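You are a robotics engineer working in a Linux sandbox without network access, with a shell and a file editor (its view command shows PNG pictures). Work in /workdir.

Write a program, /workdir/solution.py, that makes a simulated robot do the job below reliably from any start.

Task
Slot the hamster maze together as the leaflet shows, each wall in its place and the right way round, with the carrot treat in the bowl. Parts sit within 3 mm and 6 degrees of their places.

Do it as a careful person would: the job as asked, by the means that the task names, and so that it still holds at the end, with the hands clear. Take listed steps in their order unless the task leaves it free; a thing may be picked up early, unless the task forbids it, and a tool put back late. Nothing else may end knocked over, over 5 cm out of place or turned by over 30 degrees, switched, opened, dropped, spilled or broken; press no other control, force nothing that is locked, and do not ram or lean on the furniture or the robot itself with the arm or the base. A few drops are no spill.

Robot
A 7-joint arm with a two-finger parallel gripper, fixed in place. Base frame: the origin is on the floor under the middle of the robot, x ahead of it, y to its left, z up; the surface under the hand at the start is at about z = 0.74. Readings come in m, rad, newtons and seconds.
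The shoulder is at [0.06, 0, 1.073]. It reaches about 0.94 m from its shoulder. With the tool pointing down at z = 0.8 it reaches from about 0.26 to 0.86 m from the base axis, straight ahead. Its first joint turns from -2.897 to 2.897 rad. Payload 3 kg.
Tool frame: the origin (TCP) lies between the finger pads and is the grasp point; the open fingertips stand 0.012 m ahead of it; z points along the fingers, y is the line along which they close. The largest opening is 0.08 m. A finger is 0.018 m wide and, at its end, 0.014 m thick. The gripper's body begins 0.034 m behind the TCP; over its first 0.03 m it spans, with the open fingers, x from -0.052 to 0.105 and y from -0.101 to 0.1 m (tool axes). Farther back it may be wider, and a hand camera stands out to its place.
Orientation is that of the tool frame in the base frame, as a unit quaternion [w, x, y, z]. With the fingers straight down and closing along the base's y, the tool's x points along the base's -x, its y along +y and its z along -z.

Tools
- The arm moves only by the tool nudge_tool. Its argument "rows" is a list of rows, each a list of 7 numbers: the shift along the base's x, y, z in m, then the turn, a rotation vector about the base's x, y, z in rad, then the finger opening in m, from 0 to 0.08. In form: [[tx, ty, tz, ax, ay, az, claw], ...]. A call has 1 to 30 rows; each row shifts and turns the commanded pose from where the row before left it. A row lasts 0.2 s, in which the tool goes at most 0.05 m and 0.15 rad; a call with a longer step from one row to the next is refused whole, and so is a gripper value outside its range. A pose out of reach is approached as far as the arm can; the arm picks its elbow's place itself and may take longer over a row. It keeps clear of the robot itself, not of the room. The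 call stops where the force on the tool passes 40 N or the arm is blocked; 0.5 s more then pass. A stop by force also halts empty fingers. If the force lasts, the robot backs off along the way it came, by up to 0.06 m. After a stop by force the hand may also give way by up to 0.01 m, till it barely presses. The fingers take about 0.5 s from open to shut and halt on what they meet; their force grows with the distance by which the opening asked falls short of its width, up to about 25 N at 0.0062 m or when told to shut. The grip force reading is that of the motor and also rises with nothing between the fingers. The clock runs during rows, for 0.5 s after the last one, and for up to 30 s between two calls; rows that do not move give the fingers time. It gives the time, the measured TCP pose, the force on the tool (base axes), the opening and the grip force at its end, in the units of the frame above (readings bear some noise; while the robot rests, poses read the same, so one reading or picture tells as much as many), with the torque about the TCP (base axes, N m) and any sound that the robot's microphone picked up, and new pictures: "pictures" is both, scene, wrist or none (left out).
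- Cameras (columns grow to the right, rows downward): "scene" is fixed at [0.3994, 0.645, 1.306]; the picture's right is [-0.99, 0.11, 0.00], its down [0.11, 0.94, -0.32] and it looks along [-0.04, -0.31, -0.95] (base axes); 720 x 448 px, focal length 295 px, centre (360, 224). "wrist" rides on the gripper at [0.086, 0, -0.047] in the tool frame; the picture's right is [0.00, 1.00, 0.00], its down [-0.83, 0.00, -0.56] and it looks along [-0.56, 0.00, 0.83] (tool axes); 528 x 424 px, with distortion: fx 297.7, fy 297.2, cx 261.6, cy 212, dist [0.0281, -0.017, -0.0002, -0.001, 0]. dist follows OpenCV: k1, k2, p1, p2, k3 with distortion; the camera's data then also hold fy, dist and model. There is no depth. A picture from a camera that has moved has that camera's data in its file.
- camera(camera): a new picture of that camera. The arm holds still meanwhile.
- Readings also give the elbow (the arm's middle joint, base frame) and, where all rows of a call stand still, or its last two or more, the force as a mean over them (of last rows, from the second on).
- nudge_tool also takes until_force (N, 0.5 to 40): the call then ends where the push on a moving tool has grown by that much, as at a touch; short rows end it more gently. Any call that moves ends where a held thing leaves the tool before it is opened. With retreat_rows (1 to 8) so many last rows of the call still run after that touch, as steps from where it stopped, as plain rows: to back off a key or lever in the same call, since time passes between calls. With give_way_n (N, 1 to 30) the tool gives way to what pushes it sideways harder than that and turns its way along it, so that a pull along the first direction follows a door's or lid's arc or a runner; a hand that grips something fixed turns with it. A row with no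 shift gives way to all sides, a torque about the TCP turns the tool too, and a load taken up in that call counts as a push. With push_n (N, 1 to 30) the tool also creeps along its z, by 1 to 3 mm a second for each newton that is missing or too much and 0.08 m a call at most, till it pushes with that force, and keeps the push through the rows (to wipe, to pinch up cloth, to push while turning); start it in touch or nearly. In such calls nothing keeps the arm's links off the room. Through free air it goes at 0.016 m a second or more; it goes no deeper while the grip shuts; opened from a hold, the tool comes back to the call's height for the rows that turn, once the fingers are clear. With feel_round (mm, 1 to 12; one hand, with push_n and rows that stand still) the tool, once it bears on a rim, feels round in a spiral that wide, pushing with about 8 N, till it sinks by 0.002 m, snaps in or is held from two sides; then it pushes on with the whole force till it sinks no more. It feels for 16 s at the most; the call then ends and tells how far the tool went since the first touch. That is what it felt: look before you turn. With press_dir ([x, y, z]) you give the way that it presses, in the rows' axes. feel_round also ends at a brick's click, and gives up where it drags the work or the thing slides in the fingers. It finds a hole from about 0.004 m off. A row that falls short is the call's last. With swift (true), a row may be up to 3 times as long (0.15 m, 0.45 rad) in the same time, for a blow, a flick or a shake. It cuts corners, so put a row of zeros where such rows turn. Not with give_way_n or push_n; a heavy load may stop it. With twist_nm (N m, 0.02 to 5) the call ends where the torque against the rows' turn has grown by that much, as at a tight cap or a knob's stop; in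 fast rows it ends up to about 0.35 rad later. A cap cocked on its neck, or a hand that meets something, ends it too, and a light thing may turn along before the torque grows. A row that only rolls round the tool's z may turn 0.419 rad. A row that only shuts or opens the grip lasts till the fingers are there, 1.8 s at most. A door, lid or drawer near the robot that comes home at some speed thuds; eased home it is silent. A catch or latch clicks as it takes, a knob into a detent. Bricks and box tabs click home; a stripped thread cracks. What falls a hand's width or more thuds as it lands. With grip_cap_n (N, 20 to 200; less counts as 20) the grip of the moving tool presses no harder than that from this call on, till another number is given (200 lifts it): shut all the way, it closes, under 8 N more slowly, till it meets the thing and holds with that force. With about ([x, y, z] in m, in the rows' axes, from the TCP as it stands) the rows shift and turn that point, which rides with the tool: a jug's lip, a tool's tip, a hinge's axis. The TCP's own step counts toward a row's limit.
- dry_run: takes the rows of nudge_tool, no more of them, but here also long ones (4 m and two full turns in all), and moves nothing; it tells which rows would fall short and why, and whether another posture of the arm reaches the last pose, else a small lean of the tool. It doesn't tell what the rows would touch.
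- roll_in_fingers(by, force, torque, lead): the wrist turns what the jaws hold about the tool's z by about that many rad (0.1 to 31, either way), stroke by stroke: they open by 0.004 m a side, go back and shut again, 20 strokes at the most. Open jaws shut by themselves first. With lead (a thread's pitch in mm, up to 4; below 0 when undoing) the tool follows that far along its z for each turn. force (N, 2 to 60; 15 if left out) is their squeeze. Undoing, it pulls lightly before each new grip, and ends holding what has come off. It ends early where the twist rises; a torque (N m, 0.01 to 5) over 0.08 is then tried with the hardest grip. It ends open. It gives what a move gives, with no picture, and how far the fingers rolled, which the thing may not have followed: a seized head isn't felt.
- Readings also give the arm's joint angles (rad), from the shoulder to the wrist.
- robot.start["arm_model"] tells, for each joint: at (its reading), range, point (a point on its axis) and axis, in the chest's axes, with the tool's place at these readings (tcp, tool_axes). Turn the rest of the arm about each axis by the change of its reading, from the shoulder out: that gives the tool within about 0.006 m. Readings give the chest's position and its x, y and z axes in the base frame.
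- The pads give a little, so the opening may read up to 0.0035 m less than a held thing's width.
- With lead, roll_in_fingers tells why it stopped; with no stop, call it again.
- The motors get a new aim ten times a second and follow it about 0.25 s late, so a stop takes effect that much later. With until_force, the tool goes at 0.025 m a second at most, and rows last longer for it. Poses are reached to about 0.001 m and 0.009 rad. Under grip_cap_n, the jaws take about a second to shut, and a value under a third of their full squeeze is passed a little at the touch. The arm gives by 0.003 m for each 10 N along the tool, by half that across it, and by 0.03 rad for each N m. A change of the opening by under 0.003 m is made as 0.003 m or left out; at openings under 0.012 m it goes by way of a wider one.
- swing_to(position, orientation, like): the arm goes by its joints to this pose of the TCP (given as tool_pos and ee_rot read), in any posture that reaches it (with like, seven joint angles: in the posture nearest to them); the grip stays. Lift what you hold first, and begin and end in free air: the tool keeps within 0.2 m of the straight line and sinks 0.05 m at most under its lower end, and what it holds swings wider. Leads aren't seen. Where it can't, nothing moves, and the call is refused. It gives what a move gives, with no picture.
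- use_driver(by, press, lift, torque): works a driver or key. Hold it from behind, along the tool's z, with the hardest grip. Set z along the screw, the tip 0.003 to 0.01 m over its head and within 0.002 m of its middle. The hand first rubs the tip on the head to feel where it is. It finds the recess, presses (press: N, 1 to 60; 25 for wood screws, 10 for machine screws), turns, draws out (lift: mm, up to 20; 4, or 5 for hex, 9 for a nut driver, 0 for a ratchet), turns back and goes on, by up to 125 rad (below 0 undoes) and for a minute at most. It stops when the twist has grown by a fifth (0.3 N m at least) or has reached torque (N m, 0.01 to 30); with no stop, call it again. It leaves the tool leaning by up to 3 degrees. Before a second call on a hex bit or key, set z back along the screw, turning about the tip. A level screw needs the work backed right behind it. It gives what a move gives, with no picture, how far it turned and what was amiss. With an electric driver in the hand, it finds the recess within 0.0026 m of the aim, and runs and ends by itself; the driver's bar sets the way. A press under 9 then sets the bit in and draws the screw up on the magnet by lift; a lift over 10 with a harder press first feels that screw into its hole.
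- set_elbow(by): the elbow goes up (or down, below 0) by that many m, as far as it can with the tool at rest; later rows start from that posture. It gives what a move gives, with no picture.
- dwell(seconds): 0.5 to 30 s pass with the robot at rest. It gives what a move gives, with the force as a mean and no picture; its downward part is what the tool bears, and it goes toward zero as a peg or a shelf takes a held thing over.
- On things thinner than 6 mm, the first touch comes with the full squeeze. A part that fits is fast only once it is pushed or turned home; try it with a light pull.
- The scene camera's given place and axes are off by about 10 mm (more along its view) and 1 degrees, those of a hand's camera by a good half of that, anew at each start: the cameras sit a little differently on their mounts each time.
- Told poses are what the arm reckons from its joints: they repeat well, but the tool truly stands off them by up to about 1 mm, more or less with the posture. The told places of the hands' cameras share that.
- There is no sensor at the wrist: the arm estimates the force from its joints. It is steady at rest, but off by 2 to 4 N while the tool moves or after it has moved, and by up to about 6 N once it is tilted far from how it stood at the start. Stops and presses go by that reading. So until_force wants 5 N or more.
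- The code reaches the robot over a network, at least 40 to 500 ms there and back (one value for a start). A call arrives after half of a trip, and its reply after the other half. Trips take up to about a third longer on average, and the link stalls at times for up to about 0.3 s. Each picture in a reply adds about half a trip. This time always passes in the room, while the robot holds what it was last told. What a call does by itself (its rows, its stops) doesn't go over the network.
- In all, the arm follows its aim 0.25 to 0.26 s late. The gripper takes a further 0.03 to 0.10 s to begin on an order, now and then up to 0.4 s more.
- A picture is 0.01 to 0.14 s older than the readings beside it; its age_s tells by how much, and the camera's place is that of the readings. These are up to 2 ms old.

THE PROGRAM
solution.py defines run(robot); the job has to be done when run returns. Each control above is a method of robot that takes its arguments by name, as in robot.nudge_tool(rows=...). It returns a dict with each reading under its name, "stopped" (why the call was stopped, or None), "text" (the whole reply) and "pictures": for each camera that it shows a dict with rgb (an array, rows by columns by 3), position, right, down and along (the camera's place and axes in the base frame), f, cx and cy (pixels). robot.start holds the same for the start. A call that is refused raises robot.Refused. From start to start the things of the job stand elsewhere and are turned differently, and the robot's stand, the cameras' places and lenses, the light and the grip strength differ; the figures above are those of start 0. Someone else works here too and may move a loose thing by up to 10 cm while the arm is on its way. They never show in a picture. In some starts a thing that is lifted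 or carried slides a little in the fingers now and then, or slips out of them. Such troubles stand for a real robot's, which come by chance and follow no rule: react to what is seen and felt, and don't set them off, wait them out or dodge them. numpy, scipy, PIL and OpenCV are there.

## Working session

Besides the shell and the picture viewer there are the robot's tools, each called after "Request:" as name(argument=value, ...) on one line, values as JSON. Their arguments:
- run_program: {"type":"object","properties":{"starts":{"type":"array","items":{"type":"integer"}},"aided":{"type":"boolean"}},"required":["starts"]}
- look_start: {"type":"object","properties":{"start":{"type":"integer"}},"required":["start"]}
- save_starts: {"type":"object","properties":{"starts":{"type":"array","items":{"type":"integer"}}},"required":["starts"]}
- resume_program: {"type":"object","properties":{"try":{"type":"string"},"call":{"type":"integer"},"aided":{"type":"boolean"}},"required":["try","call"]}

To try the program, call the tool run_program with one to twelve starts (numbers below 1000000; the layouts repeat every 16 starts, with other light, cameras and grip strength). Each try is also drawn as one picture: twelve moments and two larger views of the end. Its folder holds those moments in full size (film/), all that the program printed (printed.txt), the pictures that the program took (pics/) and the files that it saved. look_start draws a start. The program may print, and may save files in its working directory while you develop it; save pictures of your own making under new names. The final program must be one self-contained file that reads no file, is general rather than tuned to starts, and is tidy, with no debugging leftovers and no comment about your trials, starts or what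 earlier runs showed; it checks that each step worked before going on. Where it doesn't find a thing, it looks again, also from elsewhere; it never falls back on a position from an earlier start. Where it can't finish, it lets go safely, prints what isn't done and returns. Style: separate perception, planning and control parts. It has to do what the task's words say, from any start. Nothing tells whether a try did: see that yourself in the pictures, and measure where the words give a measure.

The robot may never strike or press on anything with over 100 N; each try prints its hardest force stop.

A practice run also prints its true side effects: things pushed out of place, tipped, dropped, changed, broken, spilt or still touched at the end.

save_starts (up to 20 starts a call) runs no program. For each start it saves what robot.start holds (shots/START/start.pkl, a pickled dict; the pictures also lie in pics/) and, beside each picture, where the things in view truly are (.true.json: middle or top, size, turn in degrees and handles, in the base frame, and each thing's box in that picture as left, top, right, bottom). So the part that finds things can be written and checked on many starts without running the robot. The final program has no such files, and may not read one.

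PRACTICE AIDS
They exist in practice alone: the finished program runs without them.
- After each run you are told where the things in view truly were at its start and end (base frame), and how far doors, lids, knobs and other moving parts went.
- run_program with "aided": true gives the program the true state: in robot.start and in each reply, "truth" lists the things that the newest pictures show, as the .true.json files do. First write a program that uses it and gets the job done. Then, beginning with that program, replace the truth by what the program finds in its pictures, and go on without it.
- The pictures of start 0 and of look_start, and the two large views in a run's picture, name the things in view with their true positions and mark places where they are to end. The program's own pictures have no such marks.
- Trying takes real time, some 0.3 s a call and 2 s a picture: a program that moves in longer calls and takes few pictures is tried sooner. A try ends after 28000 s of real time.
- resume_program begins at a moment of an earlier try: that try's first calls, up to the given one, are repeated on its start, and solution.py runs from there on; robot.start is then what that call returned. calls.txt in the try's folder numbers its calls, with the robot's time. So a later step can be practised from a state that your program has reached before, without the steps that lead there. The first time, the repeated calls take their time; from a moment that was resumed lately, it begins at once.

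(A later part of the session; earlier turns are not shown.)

```bash
cd /workdir && ls && cat build.sh && wc -l src/*.py dev.py
```

```text
build.sh
d1.py
d2.py
d_one.py
d_pry.py
d_x.py
dc.py
dev.py
dev_drop.py
dev_look.py
dev_wall.py
e.py
ed.py
geo.py
last.py
lg.sh
lq.sh
lw.pkl
mkres.py
mont.py
old
pics
runs
shots
sol.py
solution.py
src
start0
t_b.py
t_bowl.py
t_bowl2.py
t_c.py
t_car.py
t_car2.py
t_cf2.py
t_conf.py
t_fw.py
t_gx.py
t_held.py
t_lay.py
t_lw.py
t_mv.py
t_obj.py
t_ov.py
t_plan.py
t_post.py
t_post2.py
t_post3.py
t_pry.py
t_rail.py
t_reach.py
t_slide.py
t_slot.py
t_surv.py
t_track.py
t_true.py
t_x.py
t_y.py
tl.py
v
xlib.py
xsetup.py
#!/bin/sh
cd /workdir; cat src/[0-9]*.py > sol.py; cp sol.py solution.py
[ "$1" = dev ] && cat dev.py >> solution.py
python -c "import solution"
    98 src/10_base.py
   167 src/20_kit.py
   356 src/30_see.py
   525 src/40_parts.py
   486 src/50_plan.py
    84 src/60_arm.py
   619 src/70_job.py
   102 dev.py
  2437 total
```

```bash
cd /workdir && cat src/10_base.py src/20_kit.py src/30_see.py
```

```text
"""Slots the hamster maze together as its leaflet shows.

Parts of this file: the kit's geometry, perception, planning, control, and the job itself.
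Lengths are in m. Poses are 4 x 4 matrices. The board frame has its origin in the middle of the
maze floor's top face, x along the grooves (toward the bowl's seat), y toward the leaflet, z up.
"""
from dataclasses import dataclass
from functools import cache, partial
from itertools import islice, pairwise, product
from typing import Callable

import cv2
import numpy as np
from scipy import ndimage
from scipy.optimize import least_squares, linear_sum_assignment, linprog
from scipy.spatial.transform import Rotation

MM = 0.001
DEG = np.pi / 180
EX, EY, EZ = np.eye(3)


class Trouble(Exception):
    """A step did not work."""


def pose(position=(0, 0, 0), rotvec=(0, 0, 0)):
    result = np.eye(4)
    result[:3, :3] = cv2.Rodrigues(np.asarray(rotvec, float))[0]
    result[:3, 3] = position
    return result


def inverse(frame):
    result = np.eye(4)
    result[:3, :3] = frame[:3, :3].T
    result[:3, 3] = -frame[:3, :3].T @ frame[:3, 3]
    return result


def apply(frame, points):
    return np.asarray(points, float) @ frame[:3, :3].T + frame[:3, 3]


def shifted(frame, shift):
    return pose(shift) @ frame


def at_height(frame, z):
    return shifted(frame, EZ * (z - frame[2, 3]))


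def turned(frame, rotvec, about):
    return pose(about, rotvec) @ pose(-np.asarray(about)) @ frame


def difference(to, start):
    """The shift and the rotation vector that lead from one pose to another."""
    return to[:3, 3] - start[:3, 3], Rotation.from_matrix(to[:3, :3] @ start[:3, :3].T).as_rotvec()


def unit(vectors):
    return vectors / np.maximum(np.linalg.norm(vectors, axis=-1, keepdims=True), 1e-12)


def axis_frame(origin, axis):
    """A frame with its z along the axis and its x level."""
    level = unit(np.cross(EZ, axis) + 1e-6 * EX)
    frame = pose(origin)
    frame[:3, :3] = np.array([level, np.cross(axis, level), axis]).T
    return frame


@dataclass
class Box:
    frame: np.ndarray
    half: np.ndarray

    @staticmethod
    def between(low, high, frame=np.eye(4)):
        low, high = np.asarray(low, float), np.asarray(high, float)
        return Box(frame @ pose((low + high) / 2), np.abs(high - low) / 2)

    def distance(self, points):
        """Signed distance of the points from the box."""
        over = np.abs(apply(inverse(self.frame), points)) - self.half
        return np.linalg.norm(np.maximum(over, 0), axis=-1) + np.minimum(over.max(axis=-1), 0)

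    def entered(self, eye, points):
        """At what share of its length each sight line from the eye through a point enters the box; infinite if it misses."""
        back = inverse(self.frame)
        eye = apply(back, eye)
        ray = apply(back, points) - eye + 1e-12
        a, b = (-self.half - eye) / ray, (self.half - eye) / ray
        enter, leave = np.minimum(a, b).max(axis=-1), np.maximum(a, b).min(axis=-1)
        return np.where((enter < leave) & (leave > 0), enter, np.inf)


# ----------------------------------------------------------------------------------------------
# The kit and the hand
# ----------------------------------------------------------------------------------------------

TABLE_HEIGHT, TABLE_EDGE_Y = 0.74, -0.24
TABLE_Z, BOARD_Z, SEAT_Z, RAIL_Z = -0.025, -0.016, -0.012, -0.002
FLOOR_HALF = (0.141, 0.121)
BOARD_LOW, BOARD_HIGH = (-0.440, -0.179), (0.400, 0.151)
GROOVE_Y = (-0.079, -0.019, 0.041, 0.101)
GROOVE_HALF = (0.1333, 0.0022)
RAIL_SIDES = (0.0022, 0.0082)
BOWL_SEAT, BOWL_SEAT_RADIUS = (0.090, -0.049), 0.0153
POST_HOLES, POST_HOLE_RADIUS = {"green": (-0.126, -0.109), "red": (0.090, -0.109)}, 0.0042

MOUNT = np.array([[0, -0.8270, -0.5622, 0.0858],
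                  [1, 0, 0, 0],
                  [0, -0.5622, 0.8270, -0.0478],
                  [0, 0, 0, 1]])
FINGERTIP, FINGER_HALF, WIDE_OPEN, LOOSE = 0.012, 0.009, 0.079, 0.009


def finger_boxes(tool, gap, margin=0.0):
    """The fingers, which widen from their pads toward the hand."""
    boxes = []
    for side in (-1, 1):
        for outer, half_width, back, front in ((0.015, FINGER_HALF, -0.008, FINGERTIP), (0.021, 0.0105, -0.018, -0.008),
                                               (0.028, 0.0105, -0.045, -0.018)):
            boxes.append(Box.between((-half_width - margin, side * (gap / 2 - margin), back - margin),
                                     (half_width + margin, side * (gap / 2 + outer + margin), front + margin), tool))
    return boxes


THICKNESS, DOOR_HALF = 0.004, 0.02
BOWL_RADIUS, BOWL_BORE, BOWL_FOOT, BOWL_HEIGHT = 0.017, 0.0138, 0.015, 0.027
CARROT_SIDE = 0.015
POST_HEIGHT, POST_RADIUS, POST_HEAD_RADIUS, POST_HEAD_SPAN = 0.121, 0.004, 0.008, (0.100, 0.112)
POST_HEAD_Z, POST_NECK_Z = np.mean(POST_HEAD_SPAN), 0.0897

# Each paint as the logarithms of red to green and of blue to green.
PAINTS = {"blue": (-0.74, 0.51), "green": (-0.72, -0.67), "brown": (0.29, -0.66), "yellow": (0.35, -2.1),
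          "white": (0.07, -0.13), "pink": (0.5, 0.02), "red": (1.6, -0.3)}
SHAFT_HUE = (0.4, -0.65)


@dataclass(frozen=True)
class WallShape:
    """A wall's own frame: origin in the middle of its lower edge, x along it, z up."""
    half: float
    height: float
    slots: tuple
    slot_span: tuple
    bays: tuple
    door_height: float
    rail_half: float


LONG = WallShape(0.133, 0.082, (-0.12, -0.06, 0.0, 0.06, 0.12), (0.042, 0.082), (-0.09, -0.03, 0.03, 0.09), 0.050, 0.125)
CROSS = WallShape(0.103, 0.070, (-0.09, -0.03, 0.03, 0.09), (0.0, 0.030), (-0.06, 0.0, 0.06), 0.038, 0.100)
RACKS = {LONG: [pose((-0.303, y, BOARD_Z)) for y in (-0.039, 0.011, 0.061, 0.111)],
         CROSS: [pose((x, 0.016, BOARD_Z), 90 * DEG * EZ) for x in (0.185, 0.230, 0.275, 0.320, 0.365)]}
POST_STANDS = [pose((x, -0.109, BOARD_Z)) for x in (-0.360, -0.300)]


class Part:
    """A loose part. All its poses are in the board frame.

    `home` is where it belongs and `entry` how far it travels down into that place. `frame` is where it was last
    seen, or None while it is lost, and `rest` the place in a rack or stand that it came from. `middle` is a point
    in its own frame. Fingers that hold it are at most about `width` and at least `least_gap` apart, and it may
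    slide down in them by about `sag`.
    """

    entry, sag = -SEAT_Z, 0.003

    def __init__(self, name, home):
        self.name, self.home = name, home
        self.frame = self.rest = None


class Bowl(Part):
    width, least_gap, middle = 2 * BOWL_RADIUS, 0.017, EZ * BOWL_HEIGHT / 2

    def boxes(self, frame):
        return [Box.between((-BOWL_FOOT, -BOWL_FOOT, 0), (BOWL_FOOT, BOWL_FOOT, BOWL_HEIGHT),
                            frame @ pose(rotvec=turn * EZ)) for turn in (0, 45 * DEG)]


class Carrot(Part):
    width, least_gap, middle, entry = CARROT_SIDE, 0.0075, np.zeros(3), 0.006

    def boxes(self, frame):
        return [Box(frame, np.full(3, CARROT_SIDE / 2))]


class Post(Part):
    width, least_gap, middle, sag = 2 * POST_HEAD_RADIUS, 0.004, EZ * POST_HEIGHT / 2, 0.018

    def __init__(self, colour):
        super().__init__(f"{colour} post", pose((*POST_HOLES[colour], SEAT_Z)))
        self.colour = colour

    def boxes(self, frame):
        neck = POST_HEAD_SPAN[0]
        return [Box.between((-r, -r, low), (r, r, high), frame)
                for r, low, high in ((POST_RADIUS, 0, neck), (POST_HEAD_RADIUS, neck, POST_HEIGHT))]


class Wall(Part):
    width, least_gap, sag = THICKNESS, 0.002, 0.04

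    def __init__(self, colour, shape, line, doors=()):
        """`line` counts the grooves from the posts' side, or the long walls' slots from the left."""
        home = (pose((0, GROOVE_Y[line], SEAT_Z)) if shape is LONG else
                pose((LONG.slots[line], np.mean(GROOVE_Y), 0), 90 * DEG * EZ))
        super().__init__(f"{colour} {'long' if shape is LONG else 'cross'} wall", home)
        self.colour, self.shape, self.middle = colour, shape, EZ * shape.height / 2
        self.entry = -SEAT_Z if shape is LONG else SEAT_Z + LONG.height
        self.doors = np.array([bay in doors for bay in range(len(shape.bays))])
        self.symmetric = np.array_equal(self.doors, self.doors[::-1])

    def boxes(self, frame):
        return [wall_box(self.shape, frame)]

    def in_doorway(self, points, margin=0.0):
        beside = np.abs(points[..., :1] - np.array(self.shape.bays)[self.doors])
        return np.any(beside < DOOR_HALF + margin, axis=-1) & (points[..., 2] < self.shape.door_height + margin)


def wall_box(shape, frame, margin=0.0):
    return Box.between((-shape.half - margin, -THICKNESS / 2 - margin, 0),
                       (shape.half + margin, THICKNESS / 2 + margin, shape.height + margin), frame)


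def leaflet_parts():
    """The parts in the order of the leaflet's steps 2 to 7."""
    return [Bowl("bowl", pose((*BOWL_SEAT, SEAT_Z))), Carrot("carrot", pose((*BOWL_SEAT, SEAT_Z + BOWL_HEIGHT + 0.002))),
            Wall("blue", LONG, 2, (0, 2)), Wall("brown", LONG, 3),
            Wall("green", LONG, 0, (0,)), Wall("yellow", LONG, 1, (1, 3)),
            Wall("white", CROSS, 2, (0, 2)), Wall("red", CROSS, 1, (0, 1, 2)), Wall("brown", CROSS, 0),
            Wall("brown", CROSS, 4), Wall("pink", CROSS, 3, (1, 2)),
            Post("red"), Post("green")]


def fixed_boxes():
    """The table, the board, the maze floor, the racks' rails and the posts' stands."""
    boxes = [Box.between((-0.7, TABLE_EDGE_Y, -0.1), (0.7, 0.5, TABLE_Z)),
             Box.between((*BOARD_LOW, -0.1), (*BOARD_HIGH, BOARD_Z)),
             Box.between((-FLOOR_HALF[0], -FLOOR_HALF[1], -0.1), (*FLOOR_HALF, 0))]
    boxes += [Box.between((-shape.rail_half, -RAIL_SIDES[1], 0), (shape.rail_half, RAIL_SIDES[1], RAIL_Z - BOARD_Z), frame)
              for shape, frames in RACKS.items() for frame in frames]
    return boxes + [Box.between((-0.010, -0.010, 0), (0.010, 0.010, RAIL_Z - BOARD_Z), frame) for frame in POST_STANDS]


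def ground_level(point):
    if np.all(np.abs(point[:2]) < FLOOR_HALF):
        return 0.0
    return BOARD_Z if np.all((point[:2] > BOARD_LOW) & (point[:2] < BOARD_HIGH)) else TABLE_Z


def on_table(point):
    return abs(point[0]) < 0.6 and TABLE_EDGE_Y - 0.02 < point[1] < 0.25


def tilt(frame):
    return np.arccos(np.clip(frame[2, 2], -1, 1))


# ----------------------------------------------------------------------------------------------
# Perception
# ----------------------------------------------------------------------------------------------

class Picture:
    """A picture with its lens, the told pose of its camera (base frame) and the finger opening at the time."""

    def __init__(self, data, gap):
        self.rgb = np.asarray(data["rgb"], np.float32)
        self.size = np.array(self.rgb.shape[1::-1])
        self.focal = np.array([data["f"], data.get("fy", data["f"])], float)
        self.centre = np.array([data["cx"], data["cy"]], float)
        self.dist = np.array(data.get("dist", np.zeros(5)), float)
        axes = Rotation.from_matrix(np.array([data["right"], data["down"], data["along"]]).T)
        self.told = pose(data["position"], axes.as_rotvec())
        self.gap = gap

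    @property
    def pixels(self):
        return np.stack(np.meshgrid(*map(np.arange, self.size)), axis=-1)

    def project(self, eye, points):
        """Pixels of the points, for the camera pose `eye` given in the points' frame."""
        local = apply(inverse(eye), points)
        depth = np.maximum(local[..., 2], 1e-4)
        x, y = local[..., 0] / depth, local[..., 1] / depth
        r2 = np.minimum(x * x + y * y, 2.0)
        k1, k2, p1, p2, k3 = self.dist
        gain = 1 + r2 * (k1 + r2 * (k2 + r2 * k3))
        flat = np.stack([x * gain + 2 * p1 * x * y + p2 * (r2 + 2 * x * x),
                         y * gain + 2 * p2 * x * y + p1 * (r2 + 2 * y * y)], axis=-1)
        return np.where(x[..., None] ** 2 + y[..., None] ** 2 < 9, flat * self.focal + self.centre, -1e4)

    def rays(self, eye, pixels):
        flat = (np.asarray(pixels, float).reshape(-1, 1, 2) - self.centre) / self.focal
        flat = cv2.undistortPoints(flat, np.eye(3), self.dist).reshape(-1, 2)
        return unit(np.c_[flat, np.ones(len(flat))]) @ eye[:3, :3].T

    def on_level(self, eye, pixels, z):
        rays = self.rays(eye, pixels)
        return eye[:3, 3] + rays * ((z - eye[2, 3]) / np.minimum(rays[:, 2:], -1e-3))

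    def contains(self, pixels, border=0):
        return np.all((pixels >= border) & (pixels <= self.size - 1 - border), axis=-1)


def tool_pose(reply):
    w, x, y, z = reply["ee_rot"]
    return pose(reply["tool_pos"], Rotation.from_quat([x, y, z, w]).as_rotvec())


def sample(image, pixels):
    """Interpolated values of an image at a 2-D array of pixels."""
    pixels = pixels.astype(np.float32)
    return cv2.remap(image, pixels[..., 0], pixels[..., 1], cv2.INTER_CUBIC, borderMode=cv2.BORDER_REPLICATE)


def hidden(boxes, eye, points):
    result = np.zeros(np.shape(points)[:-1], bool)
    for box in boxes:
        result |= box.entered(eye[:3, 3], points) < 1
    return result


def distance_from(boxes, points):
    return np.min([box.distance(points) for box in boxes], axis=0)


@dataclass
class Outline:
    """Points on edges, each with the edge's direction and the way toward its stronger side."""
    points: np.ndarray
    along: np.ndarray
    toward: np.ndarray

    @staticmethod
    def line(start, end, toward, count):
        start, end = np.asarray(start, float), np.asarray(end, float)
        points = start + np.outer((np.arange(count) + 0.5) / count, end - start)
        return Outline(points, np.tile(unit(end - start), (count, 1)), np.tile(toward, (count, 1)))

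    @staticmethod
    def circle(centre, radius, count, outward=1):
        angle = np.arange(count) * 2 * np.pi / count
        radial = np.c_[np.cos(angle), np.sin(angle), np.zeros(count)]
        return Outline(np.asarray(centre) + radius * radial, np.cross(EZ, radial), outward * radial)

    @staticmethod
    def join(parts):
        return Outline(*(np.vstack([getattr(p, name) for p in parts]) for name in ("points", "along", "toward")))

    def only(self, keep):
        return Outline(self.points[keep], self.along[keep], self.toward[keep])

    def moved(self, frame):
        return Outline(apply(frame, self.points), self.along @ frame[:3, :3].T, self.toward @ frame[:3, :3].T)

    def normals(self, picture, eye):
        """The directions across the edges in a picture, toward their stronger side."""
        pixels = picture.project(eye, self.points)
        along, toward = (picture.project(eye, self.points + 1e-4 * way) - pixels for way in (self.along, self.toward))
        normals = unit(along)[:, ::-1] * (1, -1)
        return normals * np.where(np.sum(normals * toward, axis=1) < 0, -1, 1)[:, None]


class Edges:
    """Where the edges of an outline are found in a picture, within `reach` pixels of where they are expected."""

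    STEP = 0.5

    def __init__(self, picture, image, eye, outline, reach, contrast):
        outline = outline.only(picture.contains(picture.project(eye, outline.points), 4))
        self.picture, self.sought = picture, len(outline.points)
        self.points, self.pixels, self.normals = np.zeros((0, 3)), np.zeros((0, 2)), np.zeros((0, 2))
        if not self.sought:
            return
        pixels, normals = picture.project(eye, outline.points), outline.normals(picture, eye)
        along = normals[:, ::-1] * (1, -1)
        offsets = np.arange(-reach - 2, reach + 2.01, self.STEP)
        line = pixels[:, None] + offsets[:, None] * normals[:, None]
        profile = np.mean([sample(image, line + k * along[:, None]) for k in (-1, 0, 1)], axis=0)
        slope = ndimage.gaussian_filter1d(profile, 1.2, axis=1, order=1, mode="nearest") / self.STEP
        if slope.ndim == 3:
            slope = np.linalg.norm(slope, axis=2)
        peak = 3 + np.argmax((slope * np.exp(-0.35 * (offsets / reach) ** 2))[:, 3:-3], axis=1)
        before, top, after = (slope[np.arange(len(peak)), peak + k] for k in (-1, 0, 1))
        found = (top > contrast) & (top >= before) & (top >= after)
        offset = offsets[peak] + self.STEP * 0.5 * (after - before) / np.maximum(2 * top - before - after, 1e-9)
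        self.points, self.normals = outline.points[found], normals[found]
        self.pixels = (pixels + offset[:, None] * normals)[found]

    def misses(self, eye):
        """How many pixels the outline lies off the found edges, for a camera pose in the outline's frame."""
        return np.sum((self.picture.project(eye, self.points) - self.pixels) * self.normals, axis=1)

    def share(self, eye, within=1.0):
        return np.sum(np.abs(self.misses(eye)) < within) / max(self.sought, 1)


def robust_fit(misses, start, spread, scale):
    """The parameters that fit the misses (pixels) best, against outliers; each is expected within `spread` of 0."""
    spread = np.asarray(spread, float)

    def residuals(scaled):
        miss = misses(scaled * spread)
        return np.r_[np.sign(miss) * np.sqrt(np.log1p((miss / scale) ** 2)), scaled]

    return least_squares(residuals, np.asarray(start) / spread, method="lm", max_nfev=25 * len(spread)).x * spread


def floor_outline(eye):
    """The edges of the maze floor that stand out against something darker from this camera pose."""
    parts = []
    (hx, hy), (gx, gy) = FLOOR_HALF, GROOVE_HALF
    for side in (-1, 1):
        if side * eye[0, 3] < hx:
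            parts.append(Outline.line((side * hx, -hy, 0), (side * hx, hy, 0), -side * EX, 40))
        if side * eye[1, 3] < hy:
            parts.append(Outline.line((-hx, side * hy, 0), (hx, side * hy, 0), -side * EY, 30))
        for y in GROOVE_Y:
            parts.append(Outline.line((-gx, y + side * gy, 0), (gx, y + side * gy, 0), side * EY, 24))
            parts.append(Outline.line((side * gx, y - gy / 4, 0), (side * gx, y + gy / 4, 0), side * EX, 2))
    parts += [Outline.circle((*hole, 0), POST_HOLE_RADIUS, 10) for hole in POST_HOLES.values()]
    parts.append(Outline.circle((*BOWL_SEAT, 0), BOWL_SEAT_RADIUS, 24))
    return Outline.join(parts)


def rail_outline():
    """The edges of the rails' top faces."""
    parts = []
    for shape, frames in RACKS.items():
        for frame in frames:
            half, z, (along, across) = shape.rail_half, RAIL_Z - BOARD_Z, frame[:3, :2].T
            for side in (-1, 1):
                for y, inward in zip(side * np.array(RAIL_SIDES), (side, -side)):
                    parts.append(Outline.line(*apply(frame, [(-half, y, z), (half, y, z)]), inward * across, 8))
                for end in (-1, 1):
                    parts.append(Outline.line(*apply(frame, [(end * half, side * y, z) for y in RAIL_SIDES]), -end * along, 1))
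    return Outline.join(parts)


def board_outline(eye):
    """The rails, and the edges of the board that stand out against the table from this camera pose."""
    corners = np.array([(BOARD_LOW[0], BOARD_LOW[1]), (BOARD_HIGH[0], BOARD_LOW[1]), BOARD_HIGH, (BOARD_LOW[0], BOARD_HIGH[1])])
    corners, parts = np.c_[corners, np.full(4, BOARD_Z)], [rail_outline()]
    for start, end in zip(corners, np.roll(corners, -1, axis=0)):
        outward = np.cross(unit(end - start), EZ)
        if (start - eye[:3, 3]) @ outward > 0:
            parts.append(Outline.line(start, end, outward, 60))
    return Outline.join(parts)


def wood_edges(picture, eye, outline, blockers, reach):
    outline = outline.only(~hidden(blockers, eye, outline.points))
    return Edges(picture, picture.rgb[..., :2].mean(axis=2), eye, outline, reach, 5.0)


def find_board(pictures, tool):
    """A rough pose of the board in the base frame, from its pattern of bare wood and grey-green mat."""
    cell, half = 0.006, 85
    xs, ys = np.arange(-0.8, 1.5, cell), np.arange(-1.4, 1.4, cell)
    grid = np.stack([*np.meshgrid(xs, ys), np.full((len(ys), len(xs)), TABLE_HEIGHT + 0.014)], axis=-1)
    seen = np.zeros(grid.shape[:2], np.float32)
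    for picture in pictures:
        red, _, blue = cv2.split(cv2.GaussianBlur(picture.rgb, (0, 0), 1.0))
        pixels = picture.project(picture.told, grid)
        valid = picture.contains(pixels)
        valid[valid] = ~hidden(finger_boxes(tool, picture.gap, 0.006), picture.told, grid[valid])
        valid = valid.astype(np.float32)
        wood = sample((red - blue) / (red + blue + 60) + 0.15 * np.log(red + 20), pixels) * valid
        around = cv2.GaussianBlur(wood, (0, 0), 8) / (cv2.GaussianBlur(valid, (0, 0), 8) + 1e-3)
        seen += np.clip((wood - around) / 0.08, -1, 1) * valid

    def within(points, low, high, margin=0.0):
        return np.all((points[..., :2] > np.subtract(low, margin)) & (points[..., :2] < np.add(high, margin)), axis=-1)

    steps = np.arange(-half, half + 1) * cell
    patch = np.stack([*np.meshgrid(steps, steps), np.zeros((len(steps),) * 2)], axis=-1)
    middles = grid[half:-half, half:-half, :2]
    best_score, best = -np.inf, None
    for yaw in np.arange(0, 360, 3) * DEG:
        local = apply(pose(rotvec=-yaw * EZ), patch)
        pattern = within(local, BOARD_LOW, BOARD_HIGH, 0.035) - 2.0 * within(local, BOARD_LOW, BOARD_HIGH)
        pattern[(np.abs(local[..., 0]) > 0.17) & (local[..., 1] > -0.08)] = 0
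        pattern[within(local, np.negative(FLOOR_HALF), FLOOR_HALF)] = 1
        score = cv2.matchTemplate(seen, pattern.astype(np.float32), cv2.TM_CCORR)
        row, column = np.unravel_index(np.argmax(score), score.shape)
        if score[row, column] > best_score:
            best_score, best = score[row, column], pose((*middles[row, column], TABLE_HEIGHT - TABLE_Z), yaw * EZ)
    return best


def match_floor(picture, board):
    """Sharpens a rough board pose by the floor's grooves and holes."""
    cell = 0.0015
    xs, ys = np.arange(-104, 105) * cell, np.arange(-92, 93) * cell
    x, y = np.meshgrid(xs, ys)
    pattern = (np.abs(x) < FLOOR_HALF[0]) & (np.abs(y) < FLOOR_HALF[1])
    for groove in GROOVE_Y:
        pattern &= (np.abs(y - groove) > GROOVE_HALF[1]) | (np.abs(x) > GROOVE_HALF[0])
    for hole in POST_HOLES.values():
        pattern &= np.hypot(x - hole[0], y - hole[1]) > POST_HOLE_RADIUS
    pattern = pattern - 0.5 * (np.hypot(x - BOWL_SEAT[0], y - BOWL_SEAT[1]) < BOWL_SEAT_RADIUS)

    def detail(image):
        return cv2.GaussianBlur(image, (0, 0), 1.2) - cv2.GaussianBlur(image, (0, 0), 8)

    pattern, play = detail(pattern.astype(np.float32)), 50
    wide = np.meshgrid(np.arange(-104 - play, 105 + play) * cell, np.arange(-92 - play, 93 + play) * cell)
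    grid = np.stack([*wide, np.zeros_like(wide[0])], axis=-1)
    best_score, best = -np.inf, board
    for yaw, camera_error in product(np.arange(-10, 10.1, 1.0) * DEG, np.arange(-15, 16, 5) * MM):
        frame = board @ pose(rotvec=yaw * EZ)
        eye = inverse(frame) @ picture.told @ pose(camera_error * EZ)
        flat = sample(picture.rgb[..., 0].copy(), picture.project(eye, grid))
        _, score, _, (column, row) = cv2.minMaxLoc(cv2.matchTemplate(detail(flat), pattern, cv2.TM_CCOEFF_NORMED))
        if score > best_score:
            best_score, best = score, frame @ pose(((column - play) * cell, (row - play) * cell, 0))
    return best


class Survey:
    """Where the loose board lies, where the loose floor lies on it, and how the wrist camera truly sits on its mount."""

    def __init__(self, pictures, board, blockers):
        def eyes(p):
            self.board, self.mount = board @ pose(p[:3], p[3:6]), MOUNT @ pose(p[6:9], p[9:12])
            return [self.tool(picture) @ self.mount for picture in pictures]

        fit = np.zeros(13)
        spread = [0.02, 0.02, 0.002, 0.001, 0.001, 0.05] + [0.004] * 3 + [0.012] * 3 + [0.3]
        for reach, scale in ((16, 4.0), (8, 2.0), (3, 0.7), (2, 0.5)):
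            edges = [wood_edges(picture, eye, floor_outline(eye),
                                blockers + finger_boxes(self.tool(picture), picture.gap, 0.004), reach)
                     for picture, eye in zip(pictures, eyes(fit))]
            fit = robust_fit(lambda p: np.concatenate([e.misses(eye) - p[12] for e, eye in zip(edges, eyes(p))]),
                             fit, spread, scale)
        self.quality = min(e.share(eye, 1.5) for e, eye in zip(edges, eyes(fit)))
        self.edge_bias, self.floor = fit[12], np.eye(4)

    def tool(self, picture):
        """The tool's pose in the board frame when a wrist picture was taken, as the arm reckons it."""
        return inverse(self.board) @ picture.told @ inverse(MOUNT)

    def view(self, picture, blockers):
        tool = self.tool(picture)
        return View(picture, tool, tool @ self.mount, blockers + finger_boxes(tool, picture.gap, 0.001))

    def sighted(self, view, floor=True, rails=True):
        """The view with the arm's own error taken out, as far as the floor or the rails show in the picture."""
        def corrected(p):
            return shifted(turned(view.tool, p[3:6], view.tool[:3, 3]), p[:3])

        fit = np.zeros(7)
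        blockers = [Box(box.frame, box.half + 0.002) for box in view.blockers]
        outline = Outline.join([floor_outline(view.eye).moved(self.floor)] * floor + [rail_outline()] * rails)
        for reach in (4, 2):
            edges = wood_edges(view.picture, corrected(fit) @ self.mount, outline, blockers, reach)
            fit = robust_fit(lambda p: edges.misses(corrected(p) @ self.mount) - self.edge_bias - p[6],
                             fit, [0.0005] * 3 + [0.001] * 3 + [0.2], 0.5)
        return View(view.picture, corrected(fit), corrected(fit) @ self.mount, view.blockers)

    def slid_to(self, views, last, outline_for):
        """Where the board or the floor lies now. Tiny moves are put down to the arm's own error."""
        def frame_of(p):
            return last @ pose((p[0], p[1], 0), p[2] * EZ)

        def misses(p):
            return np.concatenate([e.misses(inverse(frame_of(p)) @ view.eye) - self.edge_bias for e, view in zip(edges, views)])

        results = []
        for reaches in ((2,), (5, 2), (14, 6, 2)):
            fit = np.zeros(3)
            for reach in reaches:
                edges = [view.edges(view.picture.rgb[..., :2].mean(axis=2), frame_of(fit), outline_for(view.eye), reach, 5.0)
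                         for view in views]
                fit = robust_fit(misses, fit, (0.01, 0.01, 0.03), max(0.25 * reach, 0.5))
            results.append((np.sum(np.abs(misses(fit)) < 0.7) * (1.1 if len(reaches) == 1 else 1), fit))
        fit = max(results, key=lambda result: result[0])[1]
        return frame_of(fit) if np.abs(fit * (1, 1, FLOOR_HALF[0])).max() > 0.0016 else last

    def follow(self, pictures, blockers):
        """Notes where the board lies now, and the floor on it. Returns the floor's move on the board."""
        before = self.floor
        self.board = self.board @ self.slid_to([self.view(picture, blockers) for picture in pictures], np.eye(4), board_outline)
        self.floor = self.slid_to([self.view(picture, blockers) for picture in pictures], before, floor_outline)
        return self.floor @ inverse(before)


@dataclass
class View:
    """A wrist picture with the poses of tool and camera in the board frame, and what may block the sight."""
    picture: Picture
    tool: np.ndarray
    eye: np.ndarray
    blockers: list

    def shows(self, points):
        return (self.picture.contains(self.picture.project(self.eye, points), 2)
                & ~hidden(self.blockers, self.eye, points))

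    def depths(self):
        """For each pixel, how far off the nearest known thing is."""
        here = self.eye[:3, 3]
        ahead = here + self.picture.rays(self.eye, self.picture.pixels)
        return np.min([box.entered(here, ahead) for box in self.blockers + fixed_boxes()], axis=0).reshape(self.picture.size[::-1])

    def colours(self, points):
        return sample(self.picture.rgb, self.picture.project(self.eye, points).reshape(1, -1, 2))[0]

    def edges(self, image, frame, outline, reach, contrast):
        """Finds the visible edges of an outline that is given in `frame`."""
        outline = outline.only(~hidden(self.blockers, self.eye, apply(frame, outline.points)))
        return Edges(self.picture, image, inverse(frame) @ self.eye, outline, reach, contrast)
```

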